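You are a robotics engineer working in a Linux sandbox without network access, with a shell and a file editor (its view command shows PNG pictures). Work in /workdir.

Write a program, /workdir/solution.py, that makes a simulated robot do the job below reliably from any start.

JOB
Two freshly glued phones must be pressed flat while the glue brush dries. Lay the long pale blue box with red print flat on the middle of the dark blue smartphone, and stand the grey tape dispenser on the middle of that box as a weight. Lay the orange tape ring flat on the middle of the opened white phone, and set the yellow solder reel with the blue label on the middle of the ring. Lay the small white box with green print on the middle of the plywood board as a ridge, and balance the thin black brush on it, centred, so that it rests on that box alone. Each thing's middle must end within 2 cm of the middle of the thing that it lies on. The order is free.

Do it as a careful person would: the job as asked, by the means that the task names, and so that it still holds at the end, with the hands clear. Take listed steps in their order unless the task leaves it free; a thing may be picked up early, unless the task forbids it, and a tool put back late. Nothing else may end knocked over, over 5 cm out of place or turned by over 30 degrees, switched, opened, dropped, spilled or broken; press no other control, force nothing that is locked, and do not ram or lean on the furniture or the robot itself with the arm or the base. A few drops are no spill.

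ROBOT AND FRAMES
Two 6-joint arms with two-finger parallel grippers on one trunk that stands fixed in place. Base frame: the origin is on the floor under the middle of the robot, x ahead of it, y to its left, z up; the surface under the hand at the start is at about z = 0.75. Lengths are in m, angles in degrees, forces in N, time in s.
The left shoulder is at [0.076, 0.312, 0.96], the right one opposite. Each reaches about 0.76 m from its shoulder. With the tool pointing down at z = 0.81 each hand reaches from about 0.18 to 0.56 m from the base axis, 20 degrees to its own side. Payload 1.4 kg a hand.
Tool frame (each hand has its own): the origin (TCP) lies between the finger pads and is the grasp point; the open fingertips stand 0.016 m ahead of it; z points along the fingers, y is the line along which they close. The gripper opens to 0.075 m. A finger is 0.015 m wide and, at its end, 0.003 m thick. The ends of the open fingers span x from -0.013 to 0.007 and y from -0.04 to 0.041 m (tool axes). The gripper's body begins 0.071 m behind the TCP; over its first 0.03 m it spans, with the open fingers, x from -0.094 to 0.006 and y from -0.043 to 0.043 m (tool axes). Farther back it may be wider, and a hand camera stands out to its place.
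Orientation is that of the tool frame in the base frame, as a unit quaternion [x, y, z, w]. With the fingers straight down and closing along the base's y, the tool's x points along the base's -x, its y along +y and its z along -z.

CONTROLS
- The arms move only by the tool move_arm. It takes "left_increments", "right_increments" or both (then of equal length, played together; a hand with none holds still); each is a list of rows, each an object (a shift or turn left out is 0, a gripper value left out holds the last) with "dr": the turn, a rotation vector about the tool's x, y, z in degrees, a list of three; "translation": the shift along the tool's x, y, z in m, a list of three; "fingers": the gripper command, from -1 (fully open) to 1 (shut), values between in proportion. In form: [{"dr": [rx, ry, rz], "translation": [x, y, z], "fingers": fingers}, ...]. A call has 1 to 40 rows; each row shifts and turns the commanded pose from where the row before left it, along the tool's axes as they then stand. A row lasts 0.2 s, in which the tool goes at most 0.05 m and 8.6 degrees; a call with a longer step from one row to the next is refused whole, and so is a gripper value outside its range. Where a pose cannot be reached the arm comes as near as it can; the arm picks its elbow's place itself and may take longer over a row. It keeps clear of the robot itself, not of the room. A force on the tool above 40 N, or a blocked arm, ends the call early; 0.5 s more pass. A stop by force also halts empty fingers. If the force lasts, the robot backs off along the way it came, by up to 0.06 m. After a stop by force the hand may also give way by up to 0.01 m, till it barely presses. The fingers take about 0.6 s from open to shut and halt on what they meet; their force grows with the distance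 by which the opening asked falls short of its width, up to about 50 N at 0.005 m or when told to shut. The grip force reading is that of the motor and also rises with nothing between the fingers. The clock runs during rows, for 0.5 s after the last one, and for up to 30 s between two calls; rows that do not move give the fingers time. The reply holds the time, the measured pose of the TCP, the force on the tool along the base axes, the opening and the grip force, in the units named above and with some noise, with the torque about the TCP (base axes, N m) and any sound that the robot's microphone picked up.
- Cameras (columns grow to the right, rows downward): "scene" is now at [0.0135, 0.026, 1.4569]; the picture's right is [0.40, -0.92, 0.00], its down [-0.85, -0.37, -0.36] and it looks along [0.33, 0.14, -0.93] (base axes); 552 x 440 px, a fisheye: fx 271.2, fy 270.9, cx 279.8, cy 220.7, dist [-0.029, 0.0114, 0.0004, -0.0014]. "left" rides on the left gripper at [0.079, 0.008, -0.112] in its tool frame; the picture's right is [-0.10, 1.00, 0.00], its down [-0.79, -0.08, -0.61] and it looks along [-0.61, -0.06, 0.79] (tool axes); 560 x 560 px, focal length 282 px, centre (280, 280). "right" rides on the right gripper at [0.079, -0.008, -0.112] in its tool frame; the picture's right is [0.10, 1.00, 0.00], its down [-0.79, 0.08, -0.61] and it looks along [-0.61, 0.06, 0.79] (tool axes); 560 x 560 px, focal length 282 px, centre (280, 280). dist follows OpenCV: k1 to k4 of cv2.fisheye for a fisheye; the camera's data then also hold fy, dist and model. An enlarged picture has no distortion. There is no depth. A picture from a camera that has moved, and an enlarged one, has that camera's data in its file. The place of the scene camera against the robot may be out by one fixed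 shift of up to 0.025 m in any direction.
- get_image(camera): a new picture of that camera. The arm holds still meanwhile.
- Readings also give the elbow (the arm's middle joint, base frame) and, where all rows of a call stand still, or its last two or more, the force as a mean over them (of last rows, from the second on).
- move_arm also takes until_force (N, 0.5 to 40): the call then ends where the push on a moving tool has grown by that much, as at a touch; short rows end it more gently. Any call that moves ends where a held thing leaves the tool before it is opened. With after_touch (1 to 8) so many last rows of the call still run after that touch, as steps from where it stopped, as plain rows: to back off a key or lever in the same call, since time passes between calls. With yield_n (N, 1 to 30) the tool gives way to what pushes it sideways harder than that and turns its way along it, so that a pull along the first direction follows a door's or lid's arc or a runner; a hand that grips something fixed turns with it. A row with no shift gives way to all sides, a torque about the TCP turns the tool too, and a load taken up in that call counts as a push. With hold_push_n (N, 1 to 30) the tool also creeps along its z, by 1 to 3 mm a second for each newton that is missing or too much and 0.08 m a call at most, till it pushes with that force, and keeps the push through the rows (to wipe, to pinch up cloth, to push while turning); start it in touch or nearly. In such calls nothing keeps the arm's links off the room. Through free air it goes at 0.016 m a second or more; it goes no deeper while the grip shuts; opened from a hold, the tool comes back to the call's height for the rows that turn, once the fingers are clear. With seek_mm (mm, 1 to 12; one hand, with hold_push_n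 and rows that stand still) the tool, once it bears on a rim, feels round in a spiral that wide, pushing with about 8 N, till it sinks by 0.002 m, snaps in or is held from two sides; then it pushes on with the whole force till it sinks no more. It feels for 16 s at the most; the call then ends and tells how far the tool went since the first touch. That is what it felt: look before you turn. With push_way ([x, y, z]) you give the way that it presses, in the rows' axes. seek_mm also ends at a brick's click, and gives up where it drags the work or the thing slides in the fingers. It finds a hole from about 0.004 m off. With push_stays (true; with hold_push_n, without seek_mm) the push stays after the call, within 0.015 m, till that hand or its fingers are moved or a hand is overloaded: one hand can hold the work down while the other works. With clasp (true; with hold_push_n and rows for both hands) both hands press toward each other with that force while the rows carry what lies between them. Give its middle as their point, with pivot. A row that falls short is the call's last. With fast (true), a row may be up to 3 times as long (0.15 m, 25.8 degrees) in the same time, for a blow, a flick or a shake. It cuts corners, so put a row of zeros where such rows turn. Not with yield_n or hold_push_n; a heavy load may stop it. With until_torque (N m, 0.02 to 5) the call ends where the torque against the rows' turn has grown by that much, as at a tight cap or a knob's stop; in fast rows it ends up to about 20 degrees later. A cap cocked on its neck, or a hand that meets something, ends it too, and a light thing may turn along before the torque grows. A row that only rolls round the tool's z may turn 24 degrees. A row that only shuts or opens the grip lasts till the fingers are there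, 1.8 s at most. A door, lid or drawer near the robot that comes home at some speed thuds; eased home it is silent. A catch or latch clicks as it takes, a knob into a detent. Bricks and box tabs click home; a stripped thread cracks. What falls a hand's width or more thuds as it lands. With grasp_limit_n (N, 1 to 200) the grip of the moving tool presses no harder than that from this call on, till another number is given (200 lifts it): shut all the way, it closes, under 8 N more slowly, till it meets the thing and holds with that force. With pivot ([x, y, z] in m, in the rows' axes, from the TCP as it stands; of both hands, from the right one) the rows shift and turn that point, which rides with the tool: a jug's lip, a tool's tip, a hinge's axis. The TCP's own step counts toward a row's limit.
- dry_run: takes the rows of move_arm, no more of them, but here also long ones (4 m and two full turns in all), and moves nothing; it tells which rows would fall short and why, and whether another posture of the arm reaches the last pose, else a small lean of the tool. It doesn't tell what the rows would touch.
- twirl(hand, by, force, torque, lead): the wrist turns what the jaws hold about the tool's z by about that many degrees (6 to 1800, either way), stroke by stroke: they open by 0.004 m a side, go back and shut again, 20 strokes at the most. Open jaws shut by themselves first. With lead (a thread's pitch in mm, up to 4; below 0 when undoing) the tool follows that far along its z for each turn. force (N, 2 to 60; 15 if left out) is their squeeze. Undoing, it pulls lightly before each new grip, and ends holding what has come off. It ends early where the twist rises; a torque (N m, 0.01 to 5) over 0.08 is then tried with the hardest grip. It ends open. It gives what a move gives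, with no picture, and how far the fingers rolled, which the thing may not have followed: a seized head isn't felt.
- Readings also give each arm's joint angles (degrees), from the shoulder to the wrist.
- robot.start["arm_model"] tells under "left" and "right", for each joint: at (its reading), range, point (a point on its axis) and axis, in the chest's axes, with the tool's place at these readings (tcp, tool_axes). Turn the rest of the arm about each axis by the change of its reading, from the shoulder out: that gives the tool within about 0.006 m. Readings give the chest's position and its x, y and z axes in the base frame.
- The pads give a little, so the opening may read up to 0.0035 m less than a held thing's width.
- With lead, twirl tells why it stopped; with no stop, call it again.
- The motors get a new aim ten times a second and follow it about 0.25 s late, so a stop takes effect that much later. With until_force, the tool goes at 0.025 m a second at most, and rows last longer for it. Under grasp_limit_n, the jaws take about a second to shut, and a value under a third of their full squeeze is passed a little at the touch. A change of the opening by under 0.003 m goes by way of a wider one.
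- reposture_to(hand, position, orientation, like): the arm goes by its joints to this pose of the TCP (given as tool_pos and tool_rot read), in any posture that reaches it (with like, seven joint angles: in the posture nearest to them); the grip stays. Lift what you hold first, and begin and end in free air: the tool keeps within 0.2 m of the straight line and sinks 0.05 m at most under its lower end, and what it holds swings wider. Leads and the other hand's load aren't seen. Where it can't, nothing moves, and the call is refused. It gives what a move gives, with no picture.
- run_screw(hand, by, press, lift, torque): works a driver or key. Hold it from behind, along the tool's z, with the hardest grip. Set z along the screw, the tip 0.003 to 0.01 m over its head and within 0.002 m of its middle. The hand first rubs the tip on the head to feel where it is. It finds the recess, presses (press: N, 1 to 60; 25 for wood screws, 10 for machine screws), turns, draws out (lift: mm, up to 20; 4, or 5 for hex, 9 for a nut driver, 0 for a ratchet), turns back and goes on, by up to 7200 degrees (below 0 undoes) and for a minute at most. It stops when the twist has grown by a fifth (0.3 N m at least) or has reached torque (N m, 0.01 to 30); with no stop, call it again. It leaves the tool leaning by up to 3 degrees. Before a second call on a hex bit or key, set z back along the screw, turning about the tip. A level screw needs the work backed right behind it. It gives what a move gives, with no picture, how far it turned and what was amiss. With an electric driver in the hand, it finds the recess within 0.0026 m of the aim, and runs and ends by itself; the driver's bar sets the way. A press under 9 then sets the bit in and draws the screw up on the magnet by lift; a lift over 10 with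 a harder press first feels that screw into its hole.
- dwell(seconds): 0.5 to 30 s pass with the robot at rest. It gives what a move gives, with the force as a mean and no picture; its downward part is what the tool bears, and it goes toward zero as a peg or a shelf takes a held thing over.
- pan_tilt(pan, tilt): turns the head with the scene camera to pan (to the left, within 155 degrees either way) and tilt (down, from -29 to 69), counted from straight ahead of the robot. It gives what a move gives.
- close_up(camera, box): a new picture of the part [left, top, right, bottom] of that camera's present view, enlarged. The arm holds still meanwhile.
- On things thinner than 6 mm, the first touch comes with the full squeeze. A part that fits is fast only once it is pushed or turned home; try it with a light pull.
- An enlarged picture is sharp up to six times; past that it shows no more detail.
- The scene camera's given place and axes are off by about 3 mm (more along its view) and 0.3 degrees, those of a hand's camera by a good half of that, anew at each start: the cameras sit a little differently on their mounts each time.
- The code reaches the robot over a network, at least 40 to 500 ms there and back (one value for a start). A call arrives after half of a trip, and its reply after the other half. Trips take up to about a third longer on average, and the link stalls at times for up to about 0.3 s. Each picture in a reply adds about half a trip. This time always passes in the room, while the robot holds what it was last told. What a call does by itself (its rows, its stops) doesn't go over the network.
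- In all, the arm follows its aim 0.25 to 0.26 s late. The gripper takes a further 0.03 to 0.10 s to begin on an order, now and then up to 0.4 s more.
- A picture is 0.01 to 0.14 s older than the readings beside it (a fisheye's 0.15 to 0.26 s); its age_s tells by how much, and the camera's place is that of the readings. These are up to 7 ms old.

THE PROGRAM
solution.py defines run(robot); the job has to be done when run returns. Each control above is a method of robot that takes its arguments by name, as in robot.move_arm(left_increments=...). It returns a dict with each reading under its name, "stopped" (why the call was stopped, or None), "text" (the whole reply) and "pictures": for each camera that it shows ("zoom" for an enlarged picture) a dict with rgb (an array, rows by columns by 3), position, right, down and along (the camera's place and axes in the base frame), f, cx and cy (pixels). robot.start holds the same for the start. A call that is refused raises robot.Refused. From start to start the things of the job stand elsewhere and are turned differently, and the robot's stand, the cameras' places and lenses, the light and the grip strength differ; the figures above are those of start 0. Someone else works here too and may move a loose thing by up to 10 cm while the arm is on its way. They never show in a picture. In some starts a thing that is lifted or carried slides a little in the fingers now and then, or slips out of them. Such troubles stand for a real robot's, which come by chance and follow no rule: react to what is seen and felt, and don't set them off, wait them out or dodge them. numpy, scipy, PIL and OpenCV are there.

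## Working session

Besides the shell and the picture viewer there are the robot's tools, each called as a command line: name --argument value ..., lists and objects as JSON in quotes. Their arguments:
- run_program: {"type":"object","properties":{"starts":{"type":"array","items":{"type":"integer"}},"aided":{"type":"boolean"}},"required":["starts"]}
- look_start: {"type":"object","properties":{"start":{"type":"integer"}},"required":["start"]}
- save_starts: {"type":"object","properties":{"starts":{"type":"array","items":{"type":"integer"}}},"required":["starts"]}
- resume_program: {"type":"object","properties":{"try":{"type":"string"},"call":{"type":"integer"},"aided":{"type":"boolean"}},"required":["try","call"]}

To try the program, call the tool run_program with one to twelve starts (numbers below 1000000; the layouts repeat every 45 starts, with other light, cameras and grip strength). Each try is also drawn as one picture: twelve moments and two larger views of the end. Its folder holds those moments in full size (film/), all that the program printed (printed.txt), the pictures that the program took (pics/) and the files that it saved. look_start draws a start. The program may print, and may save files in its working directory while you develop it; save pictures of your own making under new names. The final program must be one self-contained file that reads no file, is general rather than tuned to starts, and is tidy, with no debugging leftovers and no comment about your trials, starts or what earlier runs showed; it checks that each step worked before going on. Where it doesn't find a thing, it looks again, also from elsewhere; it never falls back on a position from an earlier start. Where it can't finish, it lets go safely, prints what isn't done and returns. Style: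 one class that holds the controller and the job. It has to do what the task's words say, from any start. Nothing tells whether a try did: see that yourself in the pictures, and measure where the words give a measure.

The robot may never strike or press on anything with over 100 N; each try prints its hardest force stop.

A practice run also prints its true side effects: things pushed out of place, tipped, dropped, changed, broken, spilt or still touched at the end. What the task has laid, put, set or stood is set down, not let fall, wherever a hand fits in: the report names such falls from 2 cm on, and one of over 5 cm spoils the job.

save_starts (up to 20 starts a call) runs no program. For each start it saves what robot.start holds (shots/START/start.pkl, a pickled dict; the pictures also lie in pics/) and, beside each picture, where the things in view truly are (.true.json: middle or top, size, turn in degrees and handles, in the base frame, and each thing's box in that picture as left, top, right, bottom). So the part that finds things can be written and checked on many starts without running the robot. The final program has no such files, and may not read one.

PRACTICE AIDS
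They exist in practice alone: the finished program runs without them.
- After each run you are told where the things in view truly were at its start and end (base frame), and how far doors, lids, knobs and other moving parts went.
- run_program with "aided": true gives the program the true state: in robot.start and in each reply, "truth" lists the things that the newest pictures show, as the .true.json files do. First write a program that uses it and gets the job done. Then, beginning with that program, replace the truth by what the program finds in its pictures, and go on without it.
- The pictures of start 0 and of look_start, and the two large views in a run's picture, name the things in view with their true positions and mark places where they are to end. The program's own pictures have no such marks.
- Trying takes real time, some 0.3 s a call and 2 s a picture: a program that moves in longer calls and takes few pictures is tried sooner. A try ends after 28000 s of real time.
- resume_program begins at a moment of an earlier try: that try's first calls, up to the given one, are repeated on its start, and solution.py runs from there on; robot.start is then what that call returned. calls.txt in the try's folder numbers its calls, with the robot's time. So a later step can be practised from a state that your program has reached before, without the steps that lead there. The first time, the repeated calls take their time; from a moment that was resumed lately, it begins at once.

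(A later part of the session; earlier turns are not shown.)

```bash
cd /workdir; sed -n 420,820p dev/main.py
```

```text
        for step in steps:
            places = guess + grid * (step, step, 0, step / lever, 0, 0)
            scores, seen = self.match(view, name, places, free)
            best = np.argmax(scores - step * np.linalg.norm(grid, axis=1))
            guess = places[best]
        doubts = sum(np.linalg.norm((guess - place)[:2]) < 0.03 for place in self.doubted[name])
        return scores[best] - 0.1 * doubts * (view is self.table_view) - LEAN_COST * guess[4:].any(), seen[best], guess

    def ground(self, name):
        """The least and the greatest heights of what a thing could rest on, given the errors of the map."""
        heights = self.heights(0, [name, *(self.load(name) if name in self.places else [])])
        return cv2.erode(heights, np.ones((7, 7))), cv2.dilate(heights, np.ones((7, 7)))

    def unrest(self, name, places, ground):
        """What it takes from a match that a thing in these places would sink in, float or topple."""
        spots = self.put(self.underside(name), places).reshape(*places.shape[:-1], 2, 8, -1, 3)
        sunk = (self.height_at(ground[0], spots) - spots[..., 2]).max((-3, -2, -1))
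        loose = (spots[..., 2] - self.height_at(ground[1], spots)).min(-1).max(-2).min(-1)
        return 0.1 * np.log1p(np.maximum(sunk, loose).clip(0) / 0.002) * (name in JOB)

    def fit_leaning(self, view, name, guess, ground):
        """Like fit, with height and lean free; by samples that close in on the best ones."""
        free, random = self.unhidden(view, name, guess), np.random.default_rng(0)
        upward = np.r_[0, 0, self.size(name)[2], 0, 0, 0]
        top = self.compose(guess, upward)
        mean, spread = top, np.diag(np.square([0.005, 0.005, 0.008, 0.12, 0.2, 0.2 * (name != "brush")]))
        for _ in range(12):
            samples = random.multivariate_normal(mean, spread, 400)
            tops = samples.copy()
            tops[:, 2] = top[2]
            tops[:, :3] = self.along_sight(view["eye"], tops[:, :3], samples[:, 2:3])
            places = self.compose(tops, -upward)
            best = np.argsort(self.unrest(name, places, ground) - self.match(view, name, places, free)[0])[:25]
            mean, spread = samples[best].mean(0), 0.25 * spread + 0.75 * np.cov(samples[best].T)
        place = places[best[0]]
        if np.hypot(*place[4:]) < LEAST_LEAN:
            place = min(self.restings(name, place, view["eye"]), key=lambda flat: abs(flat[2] - place[2]))
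        return self.fit(view, name, place, (0.0005,))

    def guesses(self, view, name, around):
        """The places where a view shows a thing's colours best; near a given place, if there is one."""
        coarse, layers, eye = 3, [], view["eye"]
        shape = (MAP_SHAPE[1] // coarse, MAP_SHAPE[0] // coarse)
        below_eye = self.on_map(eye, eye * (1, 1, 0))
        foot = TABLE if around is None else around[2]
        free = self.bare(view["shown"], eye, [self.held["name"]] if self.held else [])
        for colour, share, region in THINGS[name]["paint"]:
            points = self.region_points(region)
            zoom = (eye[2] - TABLE) / max(eye[2] - foot - points[:, 2].mean(), 0.01)
            warp = np.c_[np.eye(2) * coarse * zoom, below_eye[::-1] * (1 - zoom)]
            fits = cv2.blur(np.where(free > 0, self.colour(view, colour) / share, np.float32(0.4)), (coarse, coarse))
            layers.append((points, cv2.warpAffine(fits, warp, shape, flags=cv2.INTER_LINEAR | cv2.WARP_INVERSE_MAP)))
        half = int(self.size(name)[0] * 0.6 / PIXEL / coarse) + 1
        best, yaws = np.zeros((2, *shape[::-1]))
        for yaw in np.radians(np.arange(0, 360, 30 if THINGS[name].get("round") else 5)):
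            shares = []
            for points, layer in layers:
                kernel = np.zeros((2 * half + 1,) * 2, np.float32)
                cells = (half - (points @ self.turn(yaw).T)[:, :2] / PIXEL / coarse).round().astype(int)
                np.add.at(kernel, tuple(cells.T), 1 / len(cells))
                shares.append(cv2.filter2D(layer, -1, kernel, borderType=cv2.BORDER_CONSTANT))
            scores = np.min(shares, 0).clip(0, 1) + np.mean(np.clip(shares, 0, 1.3), 0)
            yaws[scores > best] = yaw
            best = np.maximum(best, scores)
        spots = MAP_CORNER - np.indices(best.shape).transpose(1, 2, 0) * coarse * PIXEL
        best[spots[..., 1] < RIGHTMOST - 0.02] = 0
        if around is not None:
            best[np.linalg.norm(spots - around[:2], axis=2) > 0.14] = 0
        for _ in range(10):
            cell = np.unravel_index(best.argmax(), best.shape)
            yield from self.restings(name, np.r_[spots[cell], foot, yaws[cell], 0, 0], eye)
            best[np.linalg.norm(spots - spots[cell], axis=2) < 0.014] = 0

    def restings(self, name, place, eye):
        """The places on a thing's line of sight where it could rest on what is there, highest first."""
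        rise = self.size(name)[2] / 2
        middle = place[:3] + (0, 0, rise)
        above = self.load(name) if name in self.places else []
        for other in sorted(self.places, key=self.top, reverse=True):
            spot = self.along_sight(eye, middle, self.top(other) + rise)
            if name in JOB and other not in (name, "brush", *above) and self.apart(other, spot) < OVERHANG:
                yield np.r_[spot[:2], self.top(other), place[3], 0, 0]
                if self.apart(other, spot) < 0:
                    return
        yield np.r_[self.along_sight(eye, middle, TABLE + rise)[:2], TABLE, place[3], 0, 0]

    def track(self, view, name):
        """Whether a view shows a thing, or hides too much to tell.

        Its place follows the head's view of the whole thing; any other view must show a clear move.
        """
        known, ground = self.places[name], self.ground(name)
        staying, seen, _ = self.fit(view, name, known, (0.0005,))
        score, _, place = self.fit(view, name, known)
        unrest = self.unrest(name, np.array([known, place]), ground)
        staying, score, hidden = staying - unrest[0], score - unrest[1], seen < 0.35
        if hidden:
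            staying = score = STILL_THERE
        upset = not hidden and (self.leans(name) or unrest.max() > 0.1 or score > staying + 0.25)
        if (upset or score < CERTAIN) and not (hidden and view is self.table_view):
            far_score, far_place = self.search(view, name, known)
            if far_score > max(CERTAIN if hidden else FOUND, score + 0.05 * (not upset)):
                score, place = far_score, far_place
        if score > STILL_THERE and (upset or score > staying + 0.25 or view is self.table_view and seen > 0.85):
            self.places[name] = place
        return score >= STILL_THERE

    def search(self, view, name, around=None):
        """The best match for a thing in a view, and its place; less so where it is part hidden or on a stranger."""
        strangers = set(self.places) - {name, JOB.get(name), "board", *(self.load(name) if name in self.places else [])}
        ground = self.ground(name)

        def worth(found):
            score, seen, place = found
            astray = place[2] > TABLE + 0.001 and self.carrier(place) in strangers
            return score * (seen > 0.35) - 0.5 * max(0.9 - seen, 0) - 0.15 * astray - self.unrest(name, place, ground)

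        found = sorted((self.fit(view, name, guess) for guess in self.guesses(view, name, around)), key=worth)
        if name in JOB and name in self.homes:
            guesses = [place for _, _, place in found[-4:]] + ([] if around is None else [around])
            found += [self.fit_leaning(view, name, guess, ground) for guess in guesses]
        best = max(found, key=worth)
        return worth(best), best[2]

    def find_missing(self, view):
        for name in THINGS:
            if name not in self.places:
                score, place = self.search(view, name)
                if score > FOUND:
                    self.places[name] = place
                    self.homes.setdefault(name, place)

    def head_tiles(self):
        return [self.robot.close_up(camera="scene", box=box)["pictures"]["zoom"] for box in self.tile_boxes]

    def set_up_head(self):
        """Aim the head at the table, and correct its camera's height by the things' known sizes."""
        self.state = self.robot.pan_tilt(pan=0, tilt=55)
        scene = self.robot.get_image(camera="scene")["pictures"]["scene"]
        for ys in TILES_Y:
            for xs in TILES_X:
                corners = self.project(scene, [(x, y, TABLE) for x in xs for y in ys])
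                self.tile_boxes.append([int(v) for v in np.r_[corners.min(0), corners.max(0) + 1]])
        tiles = self.head_tiles()
        view = self.mosaic(tiles)
        self.find_missing(view)
        drops = np.linspace(-0.035, 0.035, 15)
        scores = -(drops / 0.1) ** 2
        for name in {"board", "blue box", "white box"} & set(self.places):
            place = self.places[name]
            for i, drop in enumerate(drops):
                raised = np.r_[self.along_sight(view["eye"], place[:3], place[2] + drop), place[3:]]
                scores[i] += self.fit(view, name, raised, (0.0007, 0.0003))[0] * self.size(name)[0] / 0.25
        self.camera_drop = np.average(drops, weights=np.exp((scores - scores.max()) / 0.02))
        for place in self.places.values():
            place[:2] = self.along_sight(view["eye"], place[:3], place[2] + self.camera_drop)[:2]
        return tiles

    def survey(self, tiles):
        """Bring the map and the places of all things up to date."""
        view = self.table_view = self.mosaic(tiles)
        for _ in range(3):  # a thing that has moved may be what hides or bears another
            before = dict(self.places)
            lost = [name for name in sorted(self.places, key=self.top, reverse=True) if not self.track(view, name)]
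            if all(np.abs(self.places[name] - before[name])[:3].max() < 0.005 for name in before):
                break
        for name in lost:
            del self.places[name]
        self.find_missing(view)
        rgb, bare = view["rgb"], self.bare(view["shown"], view["eye"], self.places)
        view.clear()
        view.update(rgb=rgb, bare=bare, detail={coarse: self.detail(rgb, bare, coarse) for coarse in (1, 2)})

    # ------------------------------------------------------------------ where a hand truly is

    @staticmethod
    def detail(rgb, free, coarse):
        """The table's fine pattern without the lighting, where it is free."""
        small = (MAP_SHAPE[1] // coarse, MAP_SHAPE[0] // coarse)
        level = np.log(cv2.resize(rgb, small, interpolation=cv2.INTER_AREA) + 12)
        free = cv2.resize(free, small, interpolation=cv2.INTER_AREA)
        mean = cv2.GaussianBlur(level * free[..., None], (0, 0), 8 / coarse)
        mean /= cv2.GaussianBlur(free, (0, 0), 8 / coarse)[..., None] + 1e-3
        return (cv2.GaussianBlur(level, (0, 0), 0.8) - mean) * free[..., None], free

    def corrected(self, picture, hand, error):
        """A hand's picture with its camera turned about the TCP and shifted by an error of the readings."""
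        twist, tcp = Rotation.from_rotvec(error[:3]), self.reading(hand)[0]
        axes = {key: twist.apply(np.array(picture[key])) for key in ("right", "down", "along")}
        return dict(picture, position=tcp + twist.apply(picture["position"] - tcp) + error[3:], **axes)

    def landmarks(self, picture, coarse, half, reach):
        """Patches of the table in a hand's picture: their pixels, and where the map has them."""
        rgb, shown = self.flatten(picture)
        eye = picture["position"]
        detail, free = self.detail(rgb, self.bare(shown, eye, self.places), coarse)
        known, known_free = self.table_view["detail"][coarse]
        rays = self.sights(picture, np.mgrid[10:560:18, 10:RAIL_ROW:18].reshape(2, -1).T)
        cells = self.on_map(eye, eye + 0.1 * rays[rays[:, 2] < -0.32]) / coarse
        spacing, wide, pairs = round(0.7 * half), half + reach, []
        for i, j in np.unique((cells / spacing).round().astype(int), axis=0) * spacing:
            patch = np.s_[i - half:i + half + 1, j - half:j + half + 1]
            if not (wide <= i < free.shape[0] - wide and wide <= j < free.shape[1] - wide):
                continue
            if free[patch].mean() < 0.8 or known_free[patch].mean() < 0.5:
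                continue
            scores = cv2.matchTemplate(known[i - wide:i + wide + 1, j - wide:j + wide + 1], detail[patch],
                                       cv2.TM_CCOEFF_NORMED)
            a, b = np.unravel_index(scores.argmax(), scores.shape)
            if scores[a, b] > 0.5 and 0 < a < 2 * reach and 0 < b < 2 * reach:
                fine = [(low - high) / (2 * (low - 2 * peak + high) - 1e-9)
                        for low, peak, high in (scores[a - 1:a + 2, b], scores[a, b - 1:b + 2])]
                pairs.append([(i, j), (i + a + fine[0] - reach, j + b + fine[1] - reach)])
        spots = MAP_CORNER - (np.reshape(pairs, (-1, 2, 2)) * coarse + (coarse - 1) / 2) * PIXEL
        seen, mapped = (np.c_[spots[:, k], np.full(len(spots), TABLE)] for k in (0, 1))
        return self.project(picture, seen), mapped

    def register(self, picture, hand, stages):
        """The error of a hand's readings that makes its picture fit the map, after how many landmarks agree."""
        error = before = self.errors[hand]

        def misses(error, pixels, mapped):
            moved = self.corrected(picture, hand, error)
            eye = moved["position"]
            return (self.along_sight(eye, eye + self.sights(moved, pixels), TABLE) - mapped)[:, :2]

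        for coarse, half, reach, tolerance in stages:
            pixels, mapped = self.landmarks(self.corrected(picture, hand, error), coarse, half, reach)
            if len(pixels) < 8:
                continue
            agreed, _, _, kept = cv2.solvePnPRansac(mapped, pixels - 0.5, self.lens(picture), None, iterationsCount=400,
                                                    reprojectionError=3000 * tolerance, flags=cv2.SOLVEPNP_AP3P)
            if agreed and len(kept) >= 7:
                pair = pixels[kept[:, 0]], mapped[kept[:, 0]]
                error = least_squares(
                    lambda e: np.r_[misses(e, *pair).ravel() / tolerance, (e - before) / ([0.06] * 3 + [0.015] * 3)],
                    error, loss="soft_l1", x_scale=0.02).x
        fitting = (np.linalg.norm(misses(error, pixels, mapped), axis=1) < 0.0015).sum()
        return fitting * (fitting > len(pixels) / 2), error

    def hand_picture(self, hand):
        """A picture from a hand's camera, with the gripper masked."""
        picture = dict(self.robot.get_image(camera=hand)["pictures"][hand])
        picture["rgb"] = cv2.GaussianBlur(picture["rgb"], (0, 0), 0.7)
        picture["free"] = free = np.ones(picture["rgb"].shape[:2], np.uint8)
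        free[RAIL_ROW:] = 0
        tcp, axes = self.reading(hand)
        for finger in self.fingers(self.width(hand)):
            corners = self.project(picture, tcp + finger @ axes.T)
            self.fill(free, (corners[:, None] + self.circle(9, 0, 8)[:, :2]).reshape(-1, 2), 0)
        return picture

    def look(self, hand):
        """Learn a hand's true pose from its camera, from higher up if need be, and give its view of the table."""
        for _ in range(3):
            picture = self.hand_picture(hand)
            agreeing, error = max((self.register(picture, hand, stages) for stages in (STAGES, STAGES[1:])),
                                  key=lambda found: found[0])
            if agreeing >= 14:
                self.errors[hand] = error
                self.registered_at[hand] = self.pose(hand)
            if hand in self.registered_at and self.gap(self.pose(hand), self.registered_at[hand]) < 0.1:
                break
            self.go(hand, self.moved(hand, self.pose(hand), 0.04, -0.015), 0.01)
        else:
            raise RuntimeError(f"the {hand} hand's picture does not fit the map")
        self.follow_held()
        picture = self.corrected(picture, hand, self.errors[hand])
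        rgb, shown = self.flatten(picture)
        glare, eye = rgb.min(2) > BURNT_OUT, picture["position"]
        rows, columns = np.ogrid[:MAP_SHAPE[0], :MAP_SHAPE[1]]
        row, column = self.on_map(eye, eye * (1, 1, 0))
        near = np.hypot(rows - row, columns - column) * PIXEL < 3 * (eye[2] - TABLE)
        both = near & (self.bare(shown, eye, self.places) * self.table_view["bare"] > 0)
        if both.any():
            rgb *= np.median((self.table_view["rgb"][both] + 1) / (rgb[both] + 1), axis=0)
        return self.make_view(rgb, shown, glare, eye)

    # ------------------------------------------------------------------ the arms

    def reading(self, hand):
        return np.array(self.state[f"{hand}_tool_pos"]), Rotation.from_quat(self.state[f"{hand}_tool_rot"]).as_matrix()

    def width(self, hand):
        return self.state[f"{hand}_grip_width"]

    def axes(self, poses):
        """The tool's axes at a pose, or at many."""
        return self.attitude(poses) @ DOWN

    @staticmethod
    def outward(hand, poses):
        """The headings from an arm's base to places or poses."""
        return np.arctan2(poses[..., 1] - ARM_BASES[hand][1], poses[..., 0] - ARM_BASES[hand][0])

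    def unwound(self, hand, poses):
        """The poses with their headings counted as the wrist rolls, from straight out."""
        out, poses = self.outward(hand, poses), poses.copy()
        poses[..., 3] = out + self.wrap(poses[..., 3] - out)
        return poses

    def pose(self, hand):
        """A hand's true pose."""
        tcp, axes = self.reading(hand)
        twist = Rotation.from_rotvec(self.errors[hand][:3]).as_matrix()
        return self.unwound(hand, self.as_pose(tcp + self.errors[hand][3:], twist @ axes @ DOWN))

    def as_read(self, hand, poses):
        """What the readings show when a hand is truly at these poses."""
        error = self.errors[hand]
        return poses[..., :3] - error[3:], Rotation.from_rotvec(-error[:3]).as_matrix() @ self.axes(poses)

    def slack(self, hand, poses):
        """How far poses lie within an arm's reach: 1 is ample, below 0 is out of reach."""
        tcp, axes = self.as_read(hand, poses)
        x, y, z = (tcp - axes @ WRIST_TO_TCP - ARM_BASES[hand]).T
        own = self.turn(-np.arctan2(y, x)) @ axes
        lean, side = np.arctan2(own[:, 0, 2], -own[:, 2, 2]), np.arcsin(own[:, 1, 2].clip(-1, 1))
        roll = np.arctan2(-own[:, 1, 0], own[:, 1, 1])
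        out, up = np.hypot(x, y) - WRIST_LINK * np.sin(lean) - SHOULDER_OUT, z + WRIST_LINK * np.cos(lean)
        stretch = np.hypot(out, up)
        bend = np.arccos(np.clip((stretch ** 2 - UPPER_ARM ** 2 - FOREARM ** 2) / (2 * UPPER_ARM * FOREARM), -1, 1))
        shoulder = np.arctan2(out, up) - np.arctan2(FOREARM * np.sin(bend), UPPER_ARM + FOREARM * np.cos(bend))
        pitch = np.pi - lean - shoulder - bend - ELBOW_OFFSET
        joints = np.radians([86, 86, 115]) - np.abs(np.c_[pitch, side, roll])
        to_wall = ARM_BASES[hand][1] + y - RIGHTMOST
        to_body = (tcp + axes @ CAMERA) @ BODY_NORMAL - BODY_OFFSET
        return np.c_[joints / 0.2, (0.512 - stretch) / 0.02, (out - 0.09) / 0.05, to_wall / 0.05, to_body / 0.02].min(1)

    def command(self, hand, rows, **options):
        self.state = self.robot.move_arm(**{f"{hand}_increments": rows}, **options)
        self.follow_held()
        if self.held and self.width(hand) < self.held["grip"]["width"] / 1000 - 0.006:
            name, self.held = self.held["name"], None
            self.places[name] = next(self.restings(name, self.places[name], self.places[name][:3] + (0, 0, 1)))
            raise RuntimeError(f"the {name} has left the fingers")
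        if self.state["stopped"]:
            raise RuntimeError(f"the {hand} arm stopped: {self.state['stopped']}")

    def step_to(self, hand, poses, pace):
        """One call that takes a hand through the poses, by at most `pace` a row."""
        tcp, axes = self.reading(hand)
        rows = []
        for next_tcp, next_axes in zip(*self.as_read(hand, poses)):
            twist = Rotation.from_matrix(axes.T @ next_axes).as_rotvec()
            count = int(max(np.linalg.norm(next_tcp - tcp) / pace, np.linalg.norm(twist) / 0.13)) + 1
            for _ in range(count):
                shift = axes.T @ (next_tcp - tcp) / count
                rows.append({"translation": shift.tolist(), "dr": np.degrees(twist / count).tolist()})
                axes = axes @ Rotation.from_rotvec(twist / count).as_matrix()
            tcp = next_tcp
        for first in range(0, len(rows), 40):
            self.command(hand, rows[first:first + 40])

    def go(self, hand, goal, within=0.004, pace=0.025):
        """Move a hand straight to a pose, in stages that each make up for the soft joints' lag."""
        start, goal = self.pose(hand), self.unwound(hand, goal)
        stages = int(max(np.linalg.norm((goal - start)[:3]) / (6 * pace), abs(goal - start)[3] / 0.9)) + 1
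        for poses in np.split(np.linspace(start, goal, 3 * stages + 1)[1:], stages):
            self.step_to(hand, poses, pace)
        for _ in range(3):
            if self.gap(self.pose(hand), goal) < within:
                break
            self.step_to(hand, goal[None], pace)

    def gap(self, pose, other):
        """How far two poses are apart, with a turn counted as its swing at 4 cm."""
        return max(np.linalg.norm((pose - other)[:3]), 0.04 * np.abs(self.wrap(pose - other)[3:]).max())

    def moved(self, hand, poses, up=0.0, out=0.0):
        """Poses shifted upward, and outward from an arm's base."""
        poses = poses.copy()
        poses[..., :2] += out * self.way(self.outward(hand, poses))
        poses[..., 2] += up
        return poses

    def set_fingers(self, hand, opening, **options):
        self.command(hand, [{"fingers": max(1 - 2 * opening / WIDEST, -1.0)}, {}], **options)

    # ------------------------------------------------------------------ keeping clear

    @staticmethod
    def fingers(opening):
        """Points on the two fingers, in the tool's axes."""
        return [np.array([(x, side * (opening / 2 + y), z) for z, front, back, thick in FINGER
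                          for x in (front, back) for y in (0, thick)]) for side in (-1, 1)]

    def gripper_points(self, opening):
        """Points on the whole gripper, in the frame of its pose; those of its body and camera with a margin."""
        body = np.mgrid[-0.1:0.012:8j, -0.05:0.05:7j, -0.17:-0.065:2j].reshape(3, -1).T
        camera = np.mgrid[-0.024:0.024:6j, -0.028:0.028:5j, -0.014:0.024:2j].reshape(3, -1).T
        camera = Rotation.from_euler("y", -CAMERA_LEAN).apply(camera) + CAMERA
        return np.concatenate([*self.fingers(opening), body, camera]) @ DOWN

    def heights(self, grown, without):
        """A map of how high the things stand."""
        slices = []
        for name in set(self.places) - set(without):
            hull = self.hull(name, grown).round(3)
            levels = np.unique(hull[:, 2])
            slices += [(high, hull[hull[:, 2] >= low, :2]) for low, high in zip(levels, levels[1:])]
```

```bash
cd /workdir; sed -n 820,1180p dev/main.py
```

```text
            slices += [(high, hull[hull[:, 2] >= low, :2]) for low, high in zip(levels, levels[1:])]
        heights = np.full(MAP_SHAPE, TABLE, np.float32)
        for height, points in sorted(slices, key=lambda piece: piece[0]):
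            self.fill(heights, ((MAP_CORNER - points) / PIXEL)[:, ::-1], height)
        return heights

    @staticmethod
    def height_at(heights, spots):
        cells = ((MAP_CORNER - spots[..., :2]) / PIXEL).astype(int).clip(0, np.subtract(MAP_SHAPE, 1))
        return heights[cells[..., 0], cells[..., 1]]

    def headroom(self, poses, points, heights):
        """The least height over the things of points that go with a pose, at each pose."""
        room = []
        for some in np.array_split(poses, len(poses) // 1000 + 1):
            spots = self.put(points, some)
            room.append((spots[..., 2] - self.height_at(heights, spots)).min(1))
        return np.concatenate(room)

    def travel(self, hand, goal, within=0.004):
        """Take a hand to a pose, over or round the things between, as low as is safe."""
        start, goal = self.pose(hand), self.unwound(hand, goal)
        name = self.held["name"] if self.held else None
        points = self.gripper_points(self.width(hand))
        if name:
            points = np.r_[points, self.put(self.underside(name), self.inverse(self.held["hold"]))]
        heights = self.heights(0.012, [name])
        far = np.linalg.norm((goal - start)[:2])
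        margin = np.interp(far, (0.02, 0.15), (0.006, 0.018 if name else 0.035))
        aside = self.way(np.arctan2(*(goal - start)[1::-1]) + np.pi / 2)
        routes = []
        for detour in (0, -0.05, 0.05, -0.1, 0.1) if name and far > 0.1 else (0,):
            via = (start + goal) / 2 + np.r_[aside * detour, 0, 0, 0, 0]
            path = np.r_[np.linspace(start, via, 15), np.linspace(via, goal, 15)]
            lacking = margin - self.headroom(path, points, heights)
            level = (path[:, 2] + lacking).max() if lacking.max() > 0.003 else TABLE
            path[:, 2] = np.maximum(path[:, 2], level)
            cost = level + 0.2 * abs(detour) + (self.slack(hand, path).min() < 0)
            routes.append((cost, path[[0, 15, -1] if detour else [0, -1]]))
        pace = 0.025 if name else 0.04
        for corner in min(routes, key=lambda route: route[0])[1]:
            if min(self.gap(corner, self.pose(hand)), self.gap(corner, goal)) > 0.003:
                self.go(hand, corner, 0.008, pace)
        self.go(hand, goal, within, pace)

    def park(self, hand):
        """Take an empty hand out of the head's view."""
        if self.gap(self.pose(hand), PARKED[hand]) > 0.05:
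            self.travel(hand, PARKED[hand], 0.03)

    # ------------------------------------------------------------------ planning

    def hardship(self, hand, grip, poses, lift):
        """The cost of poses in which a hand grips or releases a thing and lifts; infinite where it can't."""
        sag = SAG * grip["weight"]
        slack = np.minimum(self.slack(hand, poses), self.slack(hand, self.moved(hand, poses, lift + sag, sag)))
        costs = np.full(len(poses), np.inf)
        if (slack > 0).any():
            poses = poses[slack > 0]
            heights = self.heights(0.002, [grip["name"]])
            room = self.headroom(poses, self.gripper_points(grip["opening"] / 1000), heights)
            roll = self.wrap(poses[:, 3] - self.outward(hand, poses))
            costs[slack > 0] = (2 * (1 - slack[slack > 0].clip(0, 1)) ** 2 + 0.15 * roll ** 2
                                + np.where(room < -0.012, np.inf, -500 * np.minimum(room + 0.001, 0)))
        return costs

    def holds(self, grip):
        """The hand's poses, in a thing's own frame, that give a grip, and their costs."""
        headings = np.arange(0, 360, 7.5 if THINGS[grip["name"]].get("round") else 180)
        banks = np.arange(-grip["bank"], grip["bank"] + 1, 2)
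        ways = np.meshgrid(grip["shifts"], grip["tips"], headings, np.arange(-30, grip["tilt"] + 1, 5), banks)
        shift, tip, *angles = (way.ravel() for way in ways)
        heading, tilt, bank = np.radians(angles)
        height = tip + 4 * np.abs(np.sin(tilt)) + (grip["opening"] / 2 + 3) * np.abs(np.sin(bank))
        holds = np.c_[shift / 1000, 0 * shift, height / 1000, heading, tilt, bank]
        holds[:, :2] += grip["rim"] / 1000 * self.way(heading - np.sign(bank) * np.pi / 2)
        holds[:, :3] -= self.axes(holds) @ FINGERTIP
        costs = 2 * (tilt - 0.3) ** 2 + 6 * bank ** 2 + np.abs(shift) / 30 + (tip - grip["tips"][0]) / 20
        straining = np.maximum(np.abs(bank) - np.radians(max(grip["bank"] - 7, 0)), 0)
        return holds, costs + grip["cost"] + 60 * straining ** 2

    def levelled(self, holds):
        """Holds without their bank: a pinched wall lines up with the fingers, and turns with them."""
        level = holds * (1, 1, 1, 1, 1, 0)
        level[..., :3] += (self.axes(holds) - self.axes(level)) @ FINGERTIP
        return level

    def goals(self, name, target):
        """The places, and their costs, in which a thing may end on a support or on a spot."""
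        turns = np.radians(np.arange(0, 360, 10))
        places, costs = np.zeros((len(turns), 6)), np.zeros(len(turns))
        if isinstance(target, str):
            places[:, :2], places[:, 2] = self.places[target][:2], self.top(target)
            places[:, 3] = self.places[target][3] + turns
            across = np.abs(np.sin(turns))
            shift = {"reel": -REEL_TAIL, "brush": BRUSH_SHIFT * across[:, None]}.get(name, 0)
            places[:, :2] += shift * self.way(places[:, 3])
            costs += ALONG.get(name, 0) * across
        else:
            places[:, :3], places[:, 3] = target[:3], turns
        costs[self.headroom(places, self.underside(name), self.heights(0.004, [name])) < -0.003] = np.inf
        return places, costs

    def setting_costs(self, hand, grip, holds, target):
        """The goals of a thing, and the cost of each (columns) for each hold (rows)."""
        goals, costs = self.goals(grip["name"], target)
        poses = self.compose(goals[None], holds[:, None])
        return goals, self.hardship(hand, grip, poses.reshape(-1, 6), 0.025).reshape(len(holds), -1) + costs

    def best_hold(self, hand, grip, place, target, like=None):
        """The cheapest (cost, hold) for taking a thing from a place to a target; like a pose, if one is given."""
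        holds, costs = self.holds(grip)
        poses = self.compose(place, holds)
        costs += self.hardship(hand, grip, poses, 0.05)
        for pose in self.tried:
            costs += 0.4 * (np.abs(self.wrap(poses - pose)) < (0.025, 0.025, 0.025, 0.12, 0.12, 0.12)).all(1)
        if like is not None:
            costs += 2 * np.abs(self.wrap(poses - like)[:, 3:]).sum(1)
        best = np.argsort(costs)[:300]
        goals, more = self.setting_costs(hand, grip, self.levelled(holds[best]), target)
        costs = costs[best] + (more + 0.1 * np.abs(self.wrap(goals[:, 3] - place[3]))).min(1)
        return costs.min(), holds[best[costs.argmin()]]

    def plan(self, name, place, target):
        """The cheapest (cost, hold, hand, grip) for taking a thing from a place to a target."""
        return min(((*self.best_hold(hand, grip, place, target), hand, grip)
                    for hand in ARM_BASES for grip in GRIPS if grip["name"] == name), key=lambda option: option[0])

    def spare_spots(self, name):
        """Spots on which a thing may wait: where it first lay, or on the board."""
        spots = [self.homes[name]]
        if "board" in self.places:
            middles = np.array([(x, 0, self.size("board")[2]) for x in (0, -0.09, 0.09)])
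            spots += [np.r_[middle, 0, 0, 0] for middle in self.put(middles, self.places["board"])]
        return [spot for spot in spots if np.linalg.norm(spot[:2] - self.places[name][:2]) > 0.05]

    # ------------------------------------------------------------------ handling things

    def follow_held(self):
        """Keep the place of a held thing in step with the hand."""
        if self.held:
            self.places[self.held["name"]] = self.compose(self.pose(self.held["hand"]), self.inverse(self.held["hold"]))

    def lookout(self, hand, pose):
        """A pose within reach from which a hand's camera overlooks the given one."""
        poses = np.array([self.moved(hand, pose, 0.09, -back) for back in np.arange(0, 0.1, 0.01)])
        return poses[np.argmax(self.slack(hand, poses).clip(max=0.7))]

    def hovering(self, place, hold, up):
        """A pose over that of a hold; higher where a tilt brings the camera low."""
        return self.compose(place, hold + (0, 0, up + 0.11 * max(hold[4] - 0.6, 0), 0, 0, 0))

    def find_again(self, hand, name):
        if not self.track(self.look(hand), name):
            self.doubted[name].append(self.places[name])
            raise RuntimeError(f"the {name} is not where it was")

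    def press(self, hand, force, rows=6):
        """Let a hand sink till it presses; a little inward too, since a pressing arm slides outward."""
        pose = self.pose(hand)
        way = self.as_read(hand, pose)[1].T @ (self.moved(hand, pose, -1, -0.4) - pose)[:3]
        self.command(hand, [{}] * rows, hold_push_n=force, push_way=(way / np.linalg.norm(way)).tolist())

    def approach(self, hand, grip, hold, target):
        """Bring the open fingers round a thing, aiming anew at each look on the way down; gives the hold."""
        name = grip["name"]
        self.set_fingers(hand, grip["opening"] / 1000)
        pose = self.compose(self.places[name], hold)
        self.travel(hand, self.lookout(hand, pose), 0.01)
        for _ in range(6):
            self.find_again(hand, name)
            cost, hold = self.best_hold(hand, grip, self.places[name], target, pose)
            if cost == np.inf:
                raise RuntimeError(f"the {hand} hand cannot take the {name} from where it is")
            pose = self.compose(self.places[name], hold)
            above = self.hovering(self.places[name], hold, self.size(name)[2] + 0.018 - grip["tips"][0] / 1000)
            if self.gap(self.pose(hand), above) < 0.007:
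                break
            self.travel(hand, above, 0.002)
        else:
            raise RuntimeError(f"the {hand} hand does not come to rest over the {name}")
        self.tried.append(pose)
        low = self.moved(hand, pose, 0.001 if grip["tips"][0] else 0.003)
        self.go(hand, low, 0.002, 0.012)
        if self.pose(hand)[2] > low[2] + 0.004:
            raise RuntimeError(f"the {hand} hand meets something on its way down to the {name}")
        return hold

    def draw_in(self, hand):
        """Draw what lies under the shut fingertips a little nearer."""
        self.press(hand, 1)
        self.go(hand, self.moved(hand, self.pose(hand), -0.002, -0.016), 0.007, 0.006)
        self.go(hand, self.moved(hand, self.pose(hand), 0.03), 0.012, 0.012)

    def pick(self, hand, grip, hold):
        """Shut the fingers on a thing, check that they have it, and lift it."""
        name, width = grip["name"], grip["width"] / 1000
        for opening in (width + 0.006, 0) if grip["rim"] else (0,):
            if not grip["tips"][0]:
                self.press(hand, 2)
            self.set_fingers(hand, opening, grasp_limit_n=grip["squeeze"])
        if abs(self.width(hand) - width) > 0.006:
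            raise RuntimeError(f"the fingers did not close on the {name}")
        pose, place = self.pose(hand), self.places[name]
        own = self.compose(self.inverse(place), pose)
        heading = own[3] if THINGS[name].get("round") else hold[3]
        ahead = own[:2] @ self.way(own[3])
        spot = ahead * self.way(heading) + grip["rim"] / 1000 * self.way(heading - np.sign(hold[5]) * np.pi / 2)
        hold = np.r_[spot, self.levelled(own)[2], heading, own[4], 0]
        self.held = dict(name=name, hand=hand, grip=grip, origin=place, hold=hold)
        sag = SAG * grip["weight"]
        self.step_to(hand, self.moved(hand, pose, sag + 0.008, sag)[None], 0.008)
        self.go(hand, self.moved(hand, pose, 0.02), 0.006, 0.012)

    def set_down(self, target):
        """Carry the held thing over its target, aiming anew at each look, and set it down."""
        name, hand, grip, hold = (self.held[key] for key in ("name", "hand", "grip", "hold"))
        for looks in range(6):
            goals, costs = self.setting_costs(hand, grip, hold[None], target)
            costs = costs[0] + (2 if looks else 0.1) * np.abs(self.wrap(goals[:, 3] - self.places[name][3]))
            if costs.min() == np.inf:
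                raise RuntimeError(f"the {hand} hand cannot bring the {name} to its place")
            goal = goals[costs.argmin()]
            pose = self.compose(goal, hold)
            above = self.hovering(goal, hold, 0.02)
            if looks and self.gap(self.pose(hand), above) < 0.008:
                break
            self.travel(hand, above, 0.003)
            if isinstance(target, str):
                self.find_again(hand, target)
            else:
                self.look(hand)
        else:
            raise RuntimeError(f"the {name} does not come to rest over its place")
        self.go(hand, self.moved(hand, pose, 0.005), 0.002, 0.01)
        self.release(goal[2])

    def release(self, level):
        """Lower the held thing until it stands, let go of it and lift the hand clear."""
        name, hand, grip = (self.held[key] for key in ("name", "hand", "grip"))
        self.press(hand, 2 + grip["weight"] / 2, 6 + grip["weight"])
        if not grip["tips"][0]:  # fingertips that bear on the support would drag it as they open
            self.go(hand, self.moved(hand, self.pose(hand), 0.003), 0.0015)
        self.places[name][[2, 4, 5]] = level, 0, 0
        self.held = None
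        self.set_fingers(hand, grip["opening"] / 1000)
        self.go(hand, self.moved(hand, self.pose(hand), self.size(name)[2] + 0.02), 0.012, 0.02)

    def transfer(self, name, targets):
        """Bring a thing to the first of the targets that a hand can serve with ease, or else to the easiest."""
        plans = []
        for target in targets:
            cost, *plan = self.plan(name, self.places[name], target)
            plans.append((cost + (0 if isinstance(target, str) else 1.2), *plan, target))
            if cost < 3:
                break
        cost, hold, hand, grip, target = min(plans, key=lambda plan: plan[0], default=(np.inf,) * 5)
        if cost == np.inf:
            raise RuntimeError(f"no hand can bring the {name} to its place")
        self.working = hand, grip
        hold = self.approach(hand, grip, hold, target)
        if grip["width"]:
            self.pick(hand, grip, hold)
            self.set_down(target)
            self.placings[name] += isinstance(target, str)
        else:
            self.draw_in(hand)

    def advance(self, name):
        """One step toward a thing's place: clear it, pass it to the other hand's side, or place it."""
        if load := self.load(name):
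            self.transfer(load[0], self.spare_spots(load[0]))
        else:
            relays = (spot for spot in self.spare_spots(name) if self.plan(name, spot, JOB[name])[0] < 3)
            self.transfer(name, itertools.chain([JOB[name]], relays))

    def recover(self):
        """After a trouble: set down what is still held, back where it was if possible, and lift the hand clear."""
        hand, grip = self.working
        name = grip["name"]
        for spot in [self.held["origin"], *self.spare_spots(name)] if self.held else []:
            if self.held:
                self.attempt(self.set_down, spot)
        if self.held:
            level = float(self.height_at(self.heights(0.015, [name]), self.places[name]))
            self.attempt(self.go, hand, self.moved(hand, self.pose(hand), level + 0.005 - self.places[name][2]))
            self.attempt(self.release, level)
        self.held = None
        self.set_fingers(hand, max(grip["opening"] / 1000, self.width(hand)))
        self.go(hand, self.moved(hand, self.pose(hand), self.size(name)[2] + 0.02), 0.012, 0.02)

    # ------------------------------------------------------------------ the job

    def miss(self, name):
        """How far a thing's middle is from the middle of its support; infinite unless it lies on it."""
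        if name not in self.places or self.leans(name) or self.carrier(self.places[name]) != JOB[name]:
            return np.inf
        middle = self.places[name][:2] + (REEL_TAIL * self.way(self.places[name][3]) if name == "reel" else 0)
        return np.linalg.norm(middle - self.places[JOB[name]][:2])

    def is_done(self, name):
        """Whether a thing is well placed; the bar is higher while another go at it is cheap."""
        cheap = name in self.places and self.placings[name] < 3 and self.tries[name] < 8 and not self.load(name)
        return self.miss(name) < (NEAR[name] / 1000 if cheap else 0.016)

    def next_thing(self):
        for name, support in JOB.items():
            ready = name in self.places and support in self.places and (support not in JOB or self.is_done(support))
            if ready and not self.is_done(name) and self.tries[name] < 10:
                return name
        return None

    def attempt(self, step, *arguments):
        """Whether a step went through; a trouble is told and ends the step alone."""
        try:
            step(*arguments)
        except (RuntimeError, ValueError, LookupError, cv2.error, self.robot.Refused) as trouble:
            print(f"Trouble: {trouble}.")
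            return False
        return True

    def look_around(self, hand):
        """Search the table for missing things with a hand's camera, from several sides."""
        for distance, heading in SEARCH_POSES:
            heading *= np.sign(ARM_BASES[hand][1])
            pose = np.r_[ARM_BASES[hand][:2] + distance * self.way(heading), 0.9, heading, 0.8 * distance, 0]
            if len(self.places) < len(THINGS) and self.slack(hand, pose[None])[0] > 0:
                self.travel(hand, pose, 0.02)
                self.find_missing(self.look(hand))

    def take_stock(self):
        """Look the table over with the hands out of the way, and from elsewhere if something is missing."""
        for hand in ARM_BASES:
            self.attempt(self.park, hand)
        self.survey(self.head_tiles() if self.tile_boxes else self.set_up_head())
        if len(self.places) < len(THINGS) and self.searches < 4:
            self.searches += 1
            for hand in ARM_BASES:
                self.attempt(self.look_around, hand)
                self.attempt(self.park, hand)

    def run(self):
        self.attempt(self.take_stock)
        while name := self.next_thing():
            self.tries[name] += 1
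            self.working = None
            if not self.attempt(self.advance, name) and self.working:
                self.attempt(self.recover)
            self.attempt(self.take_stock)
        undone = [f"the {name} is not on the middle of the {JOB[name]}" for name in JOB if not self.is_done(name)]
        print("Not done: " + "; ".join(undone) + "." if undone else "The job is done.")


def run(robot):
    PhonePress(robot).run()
```

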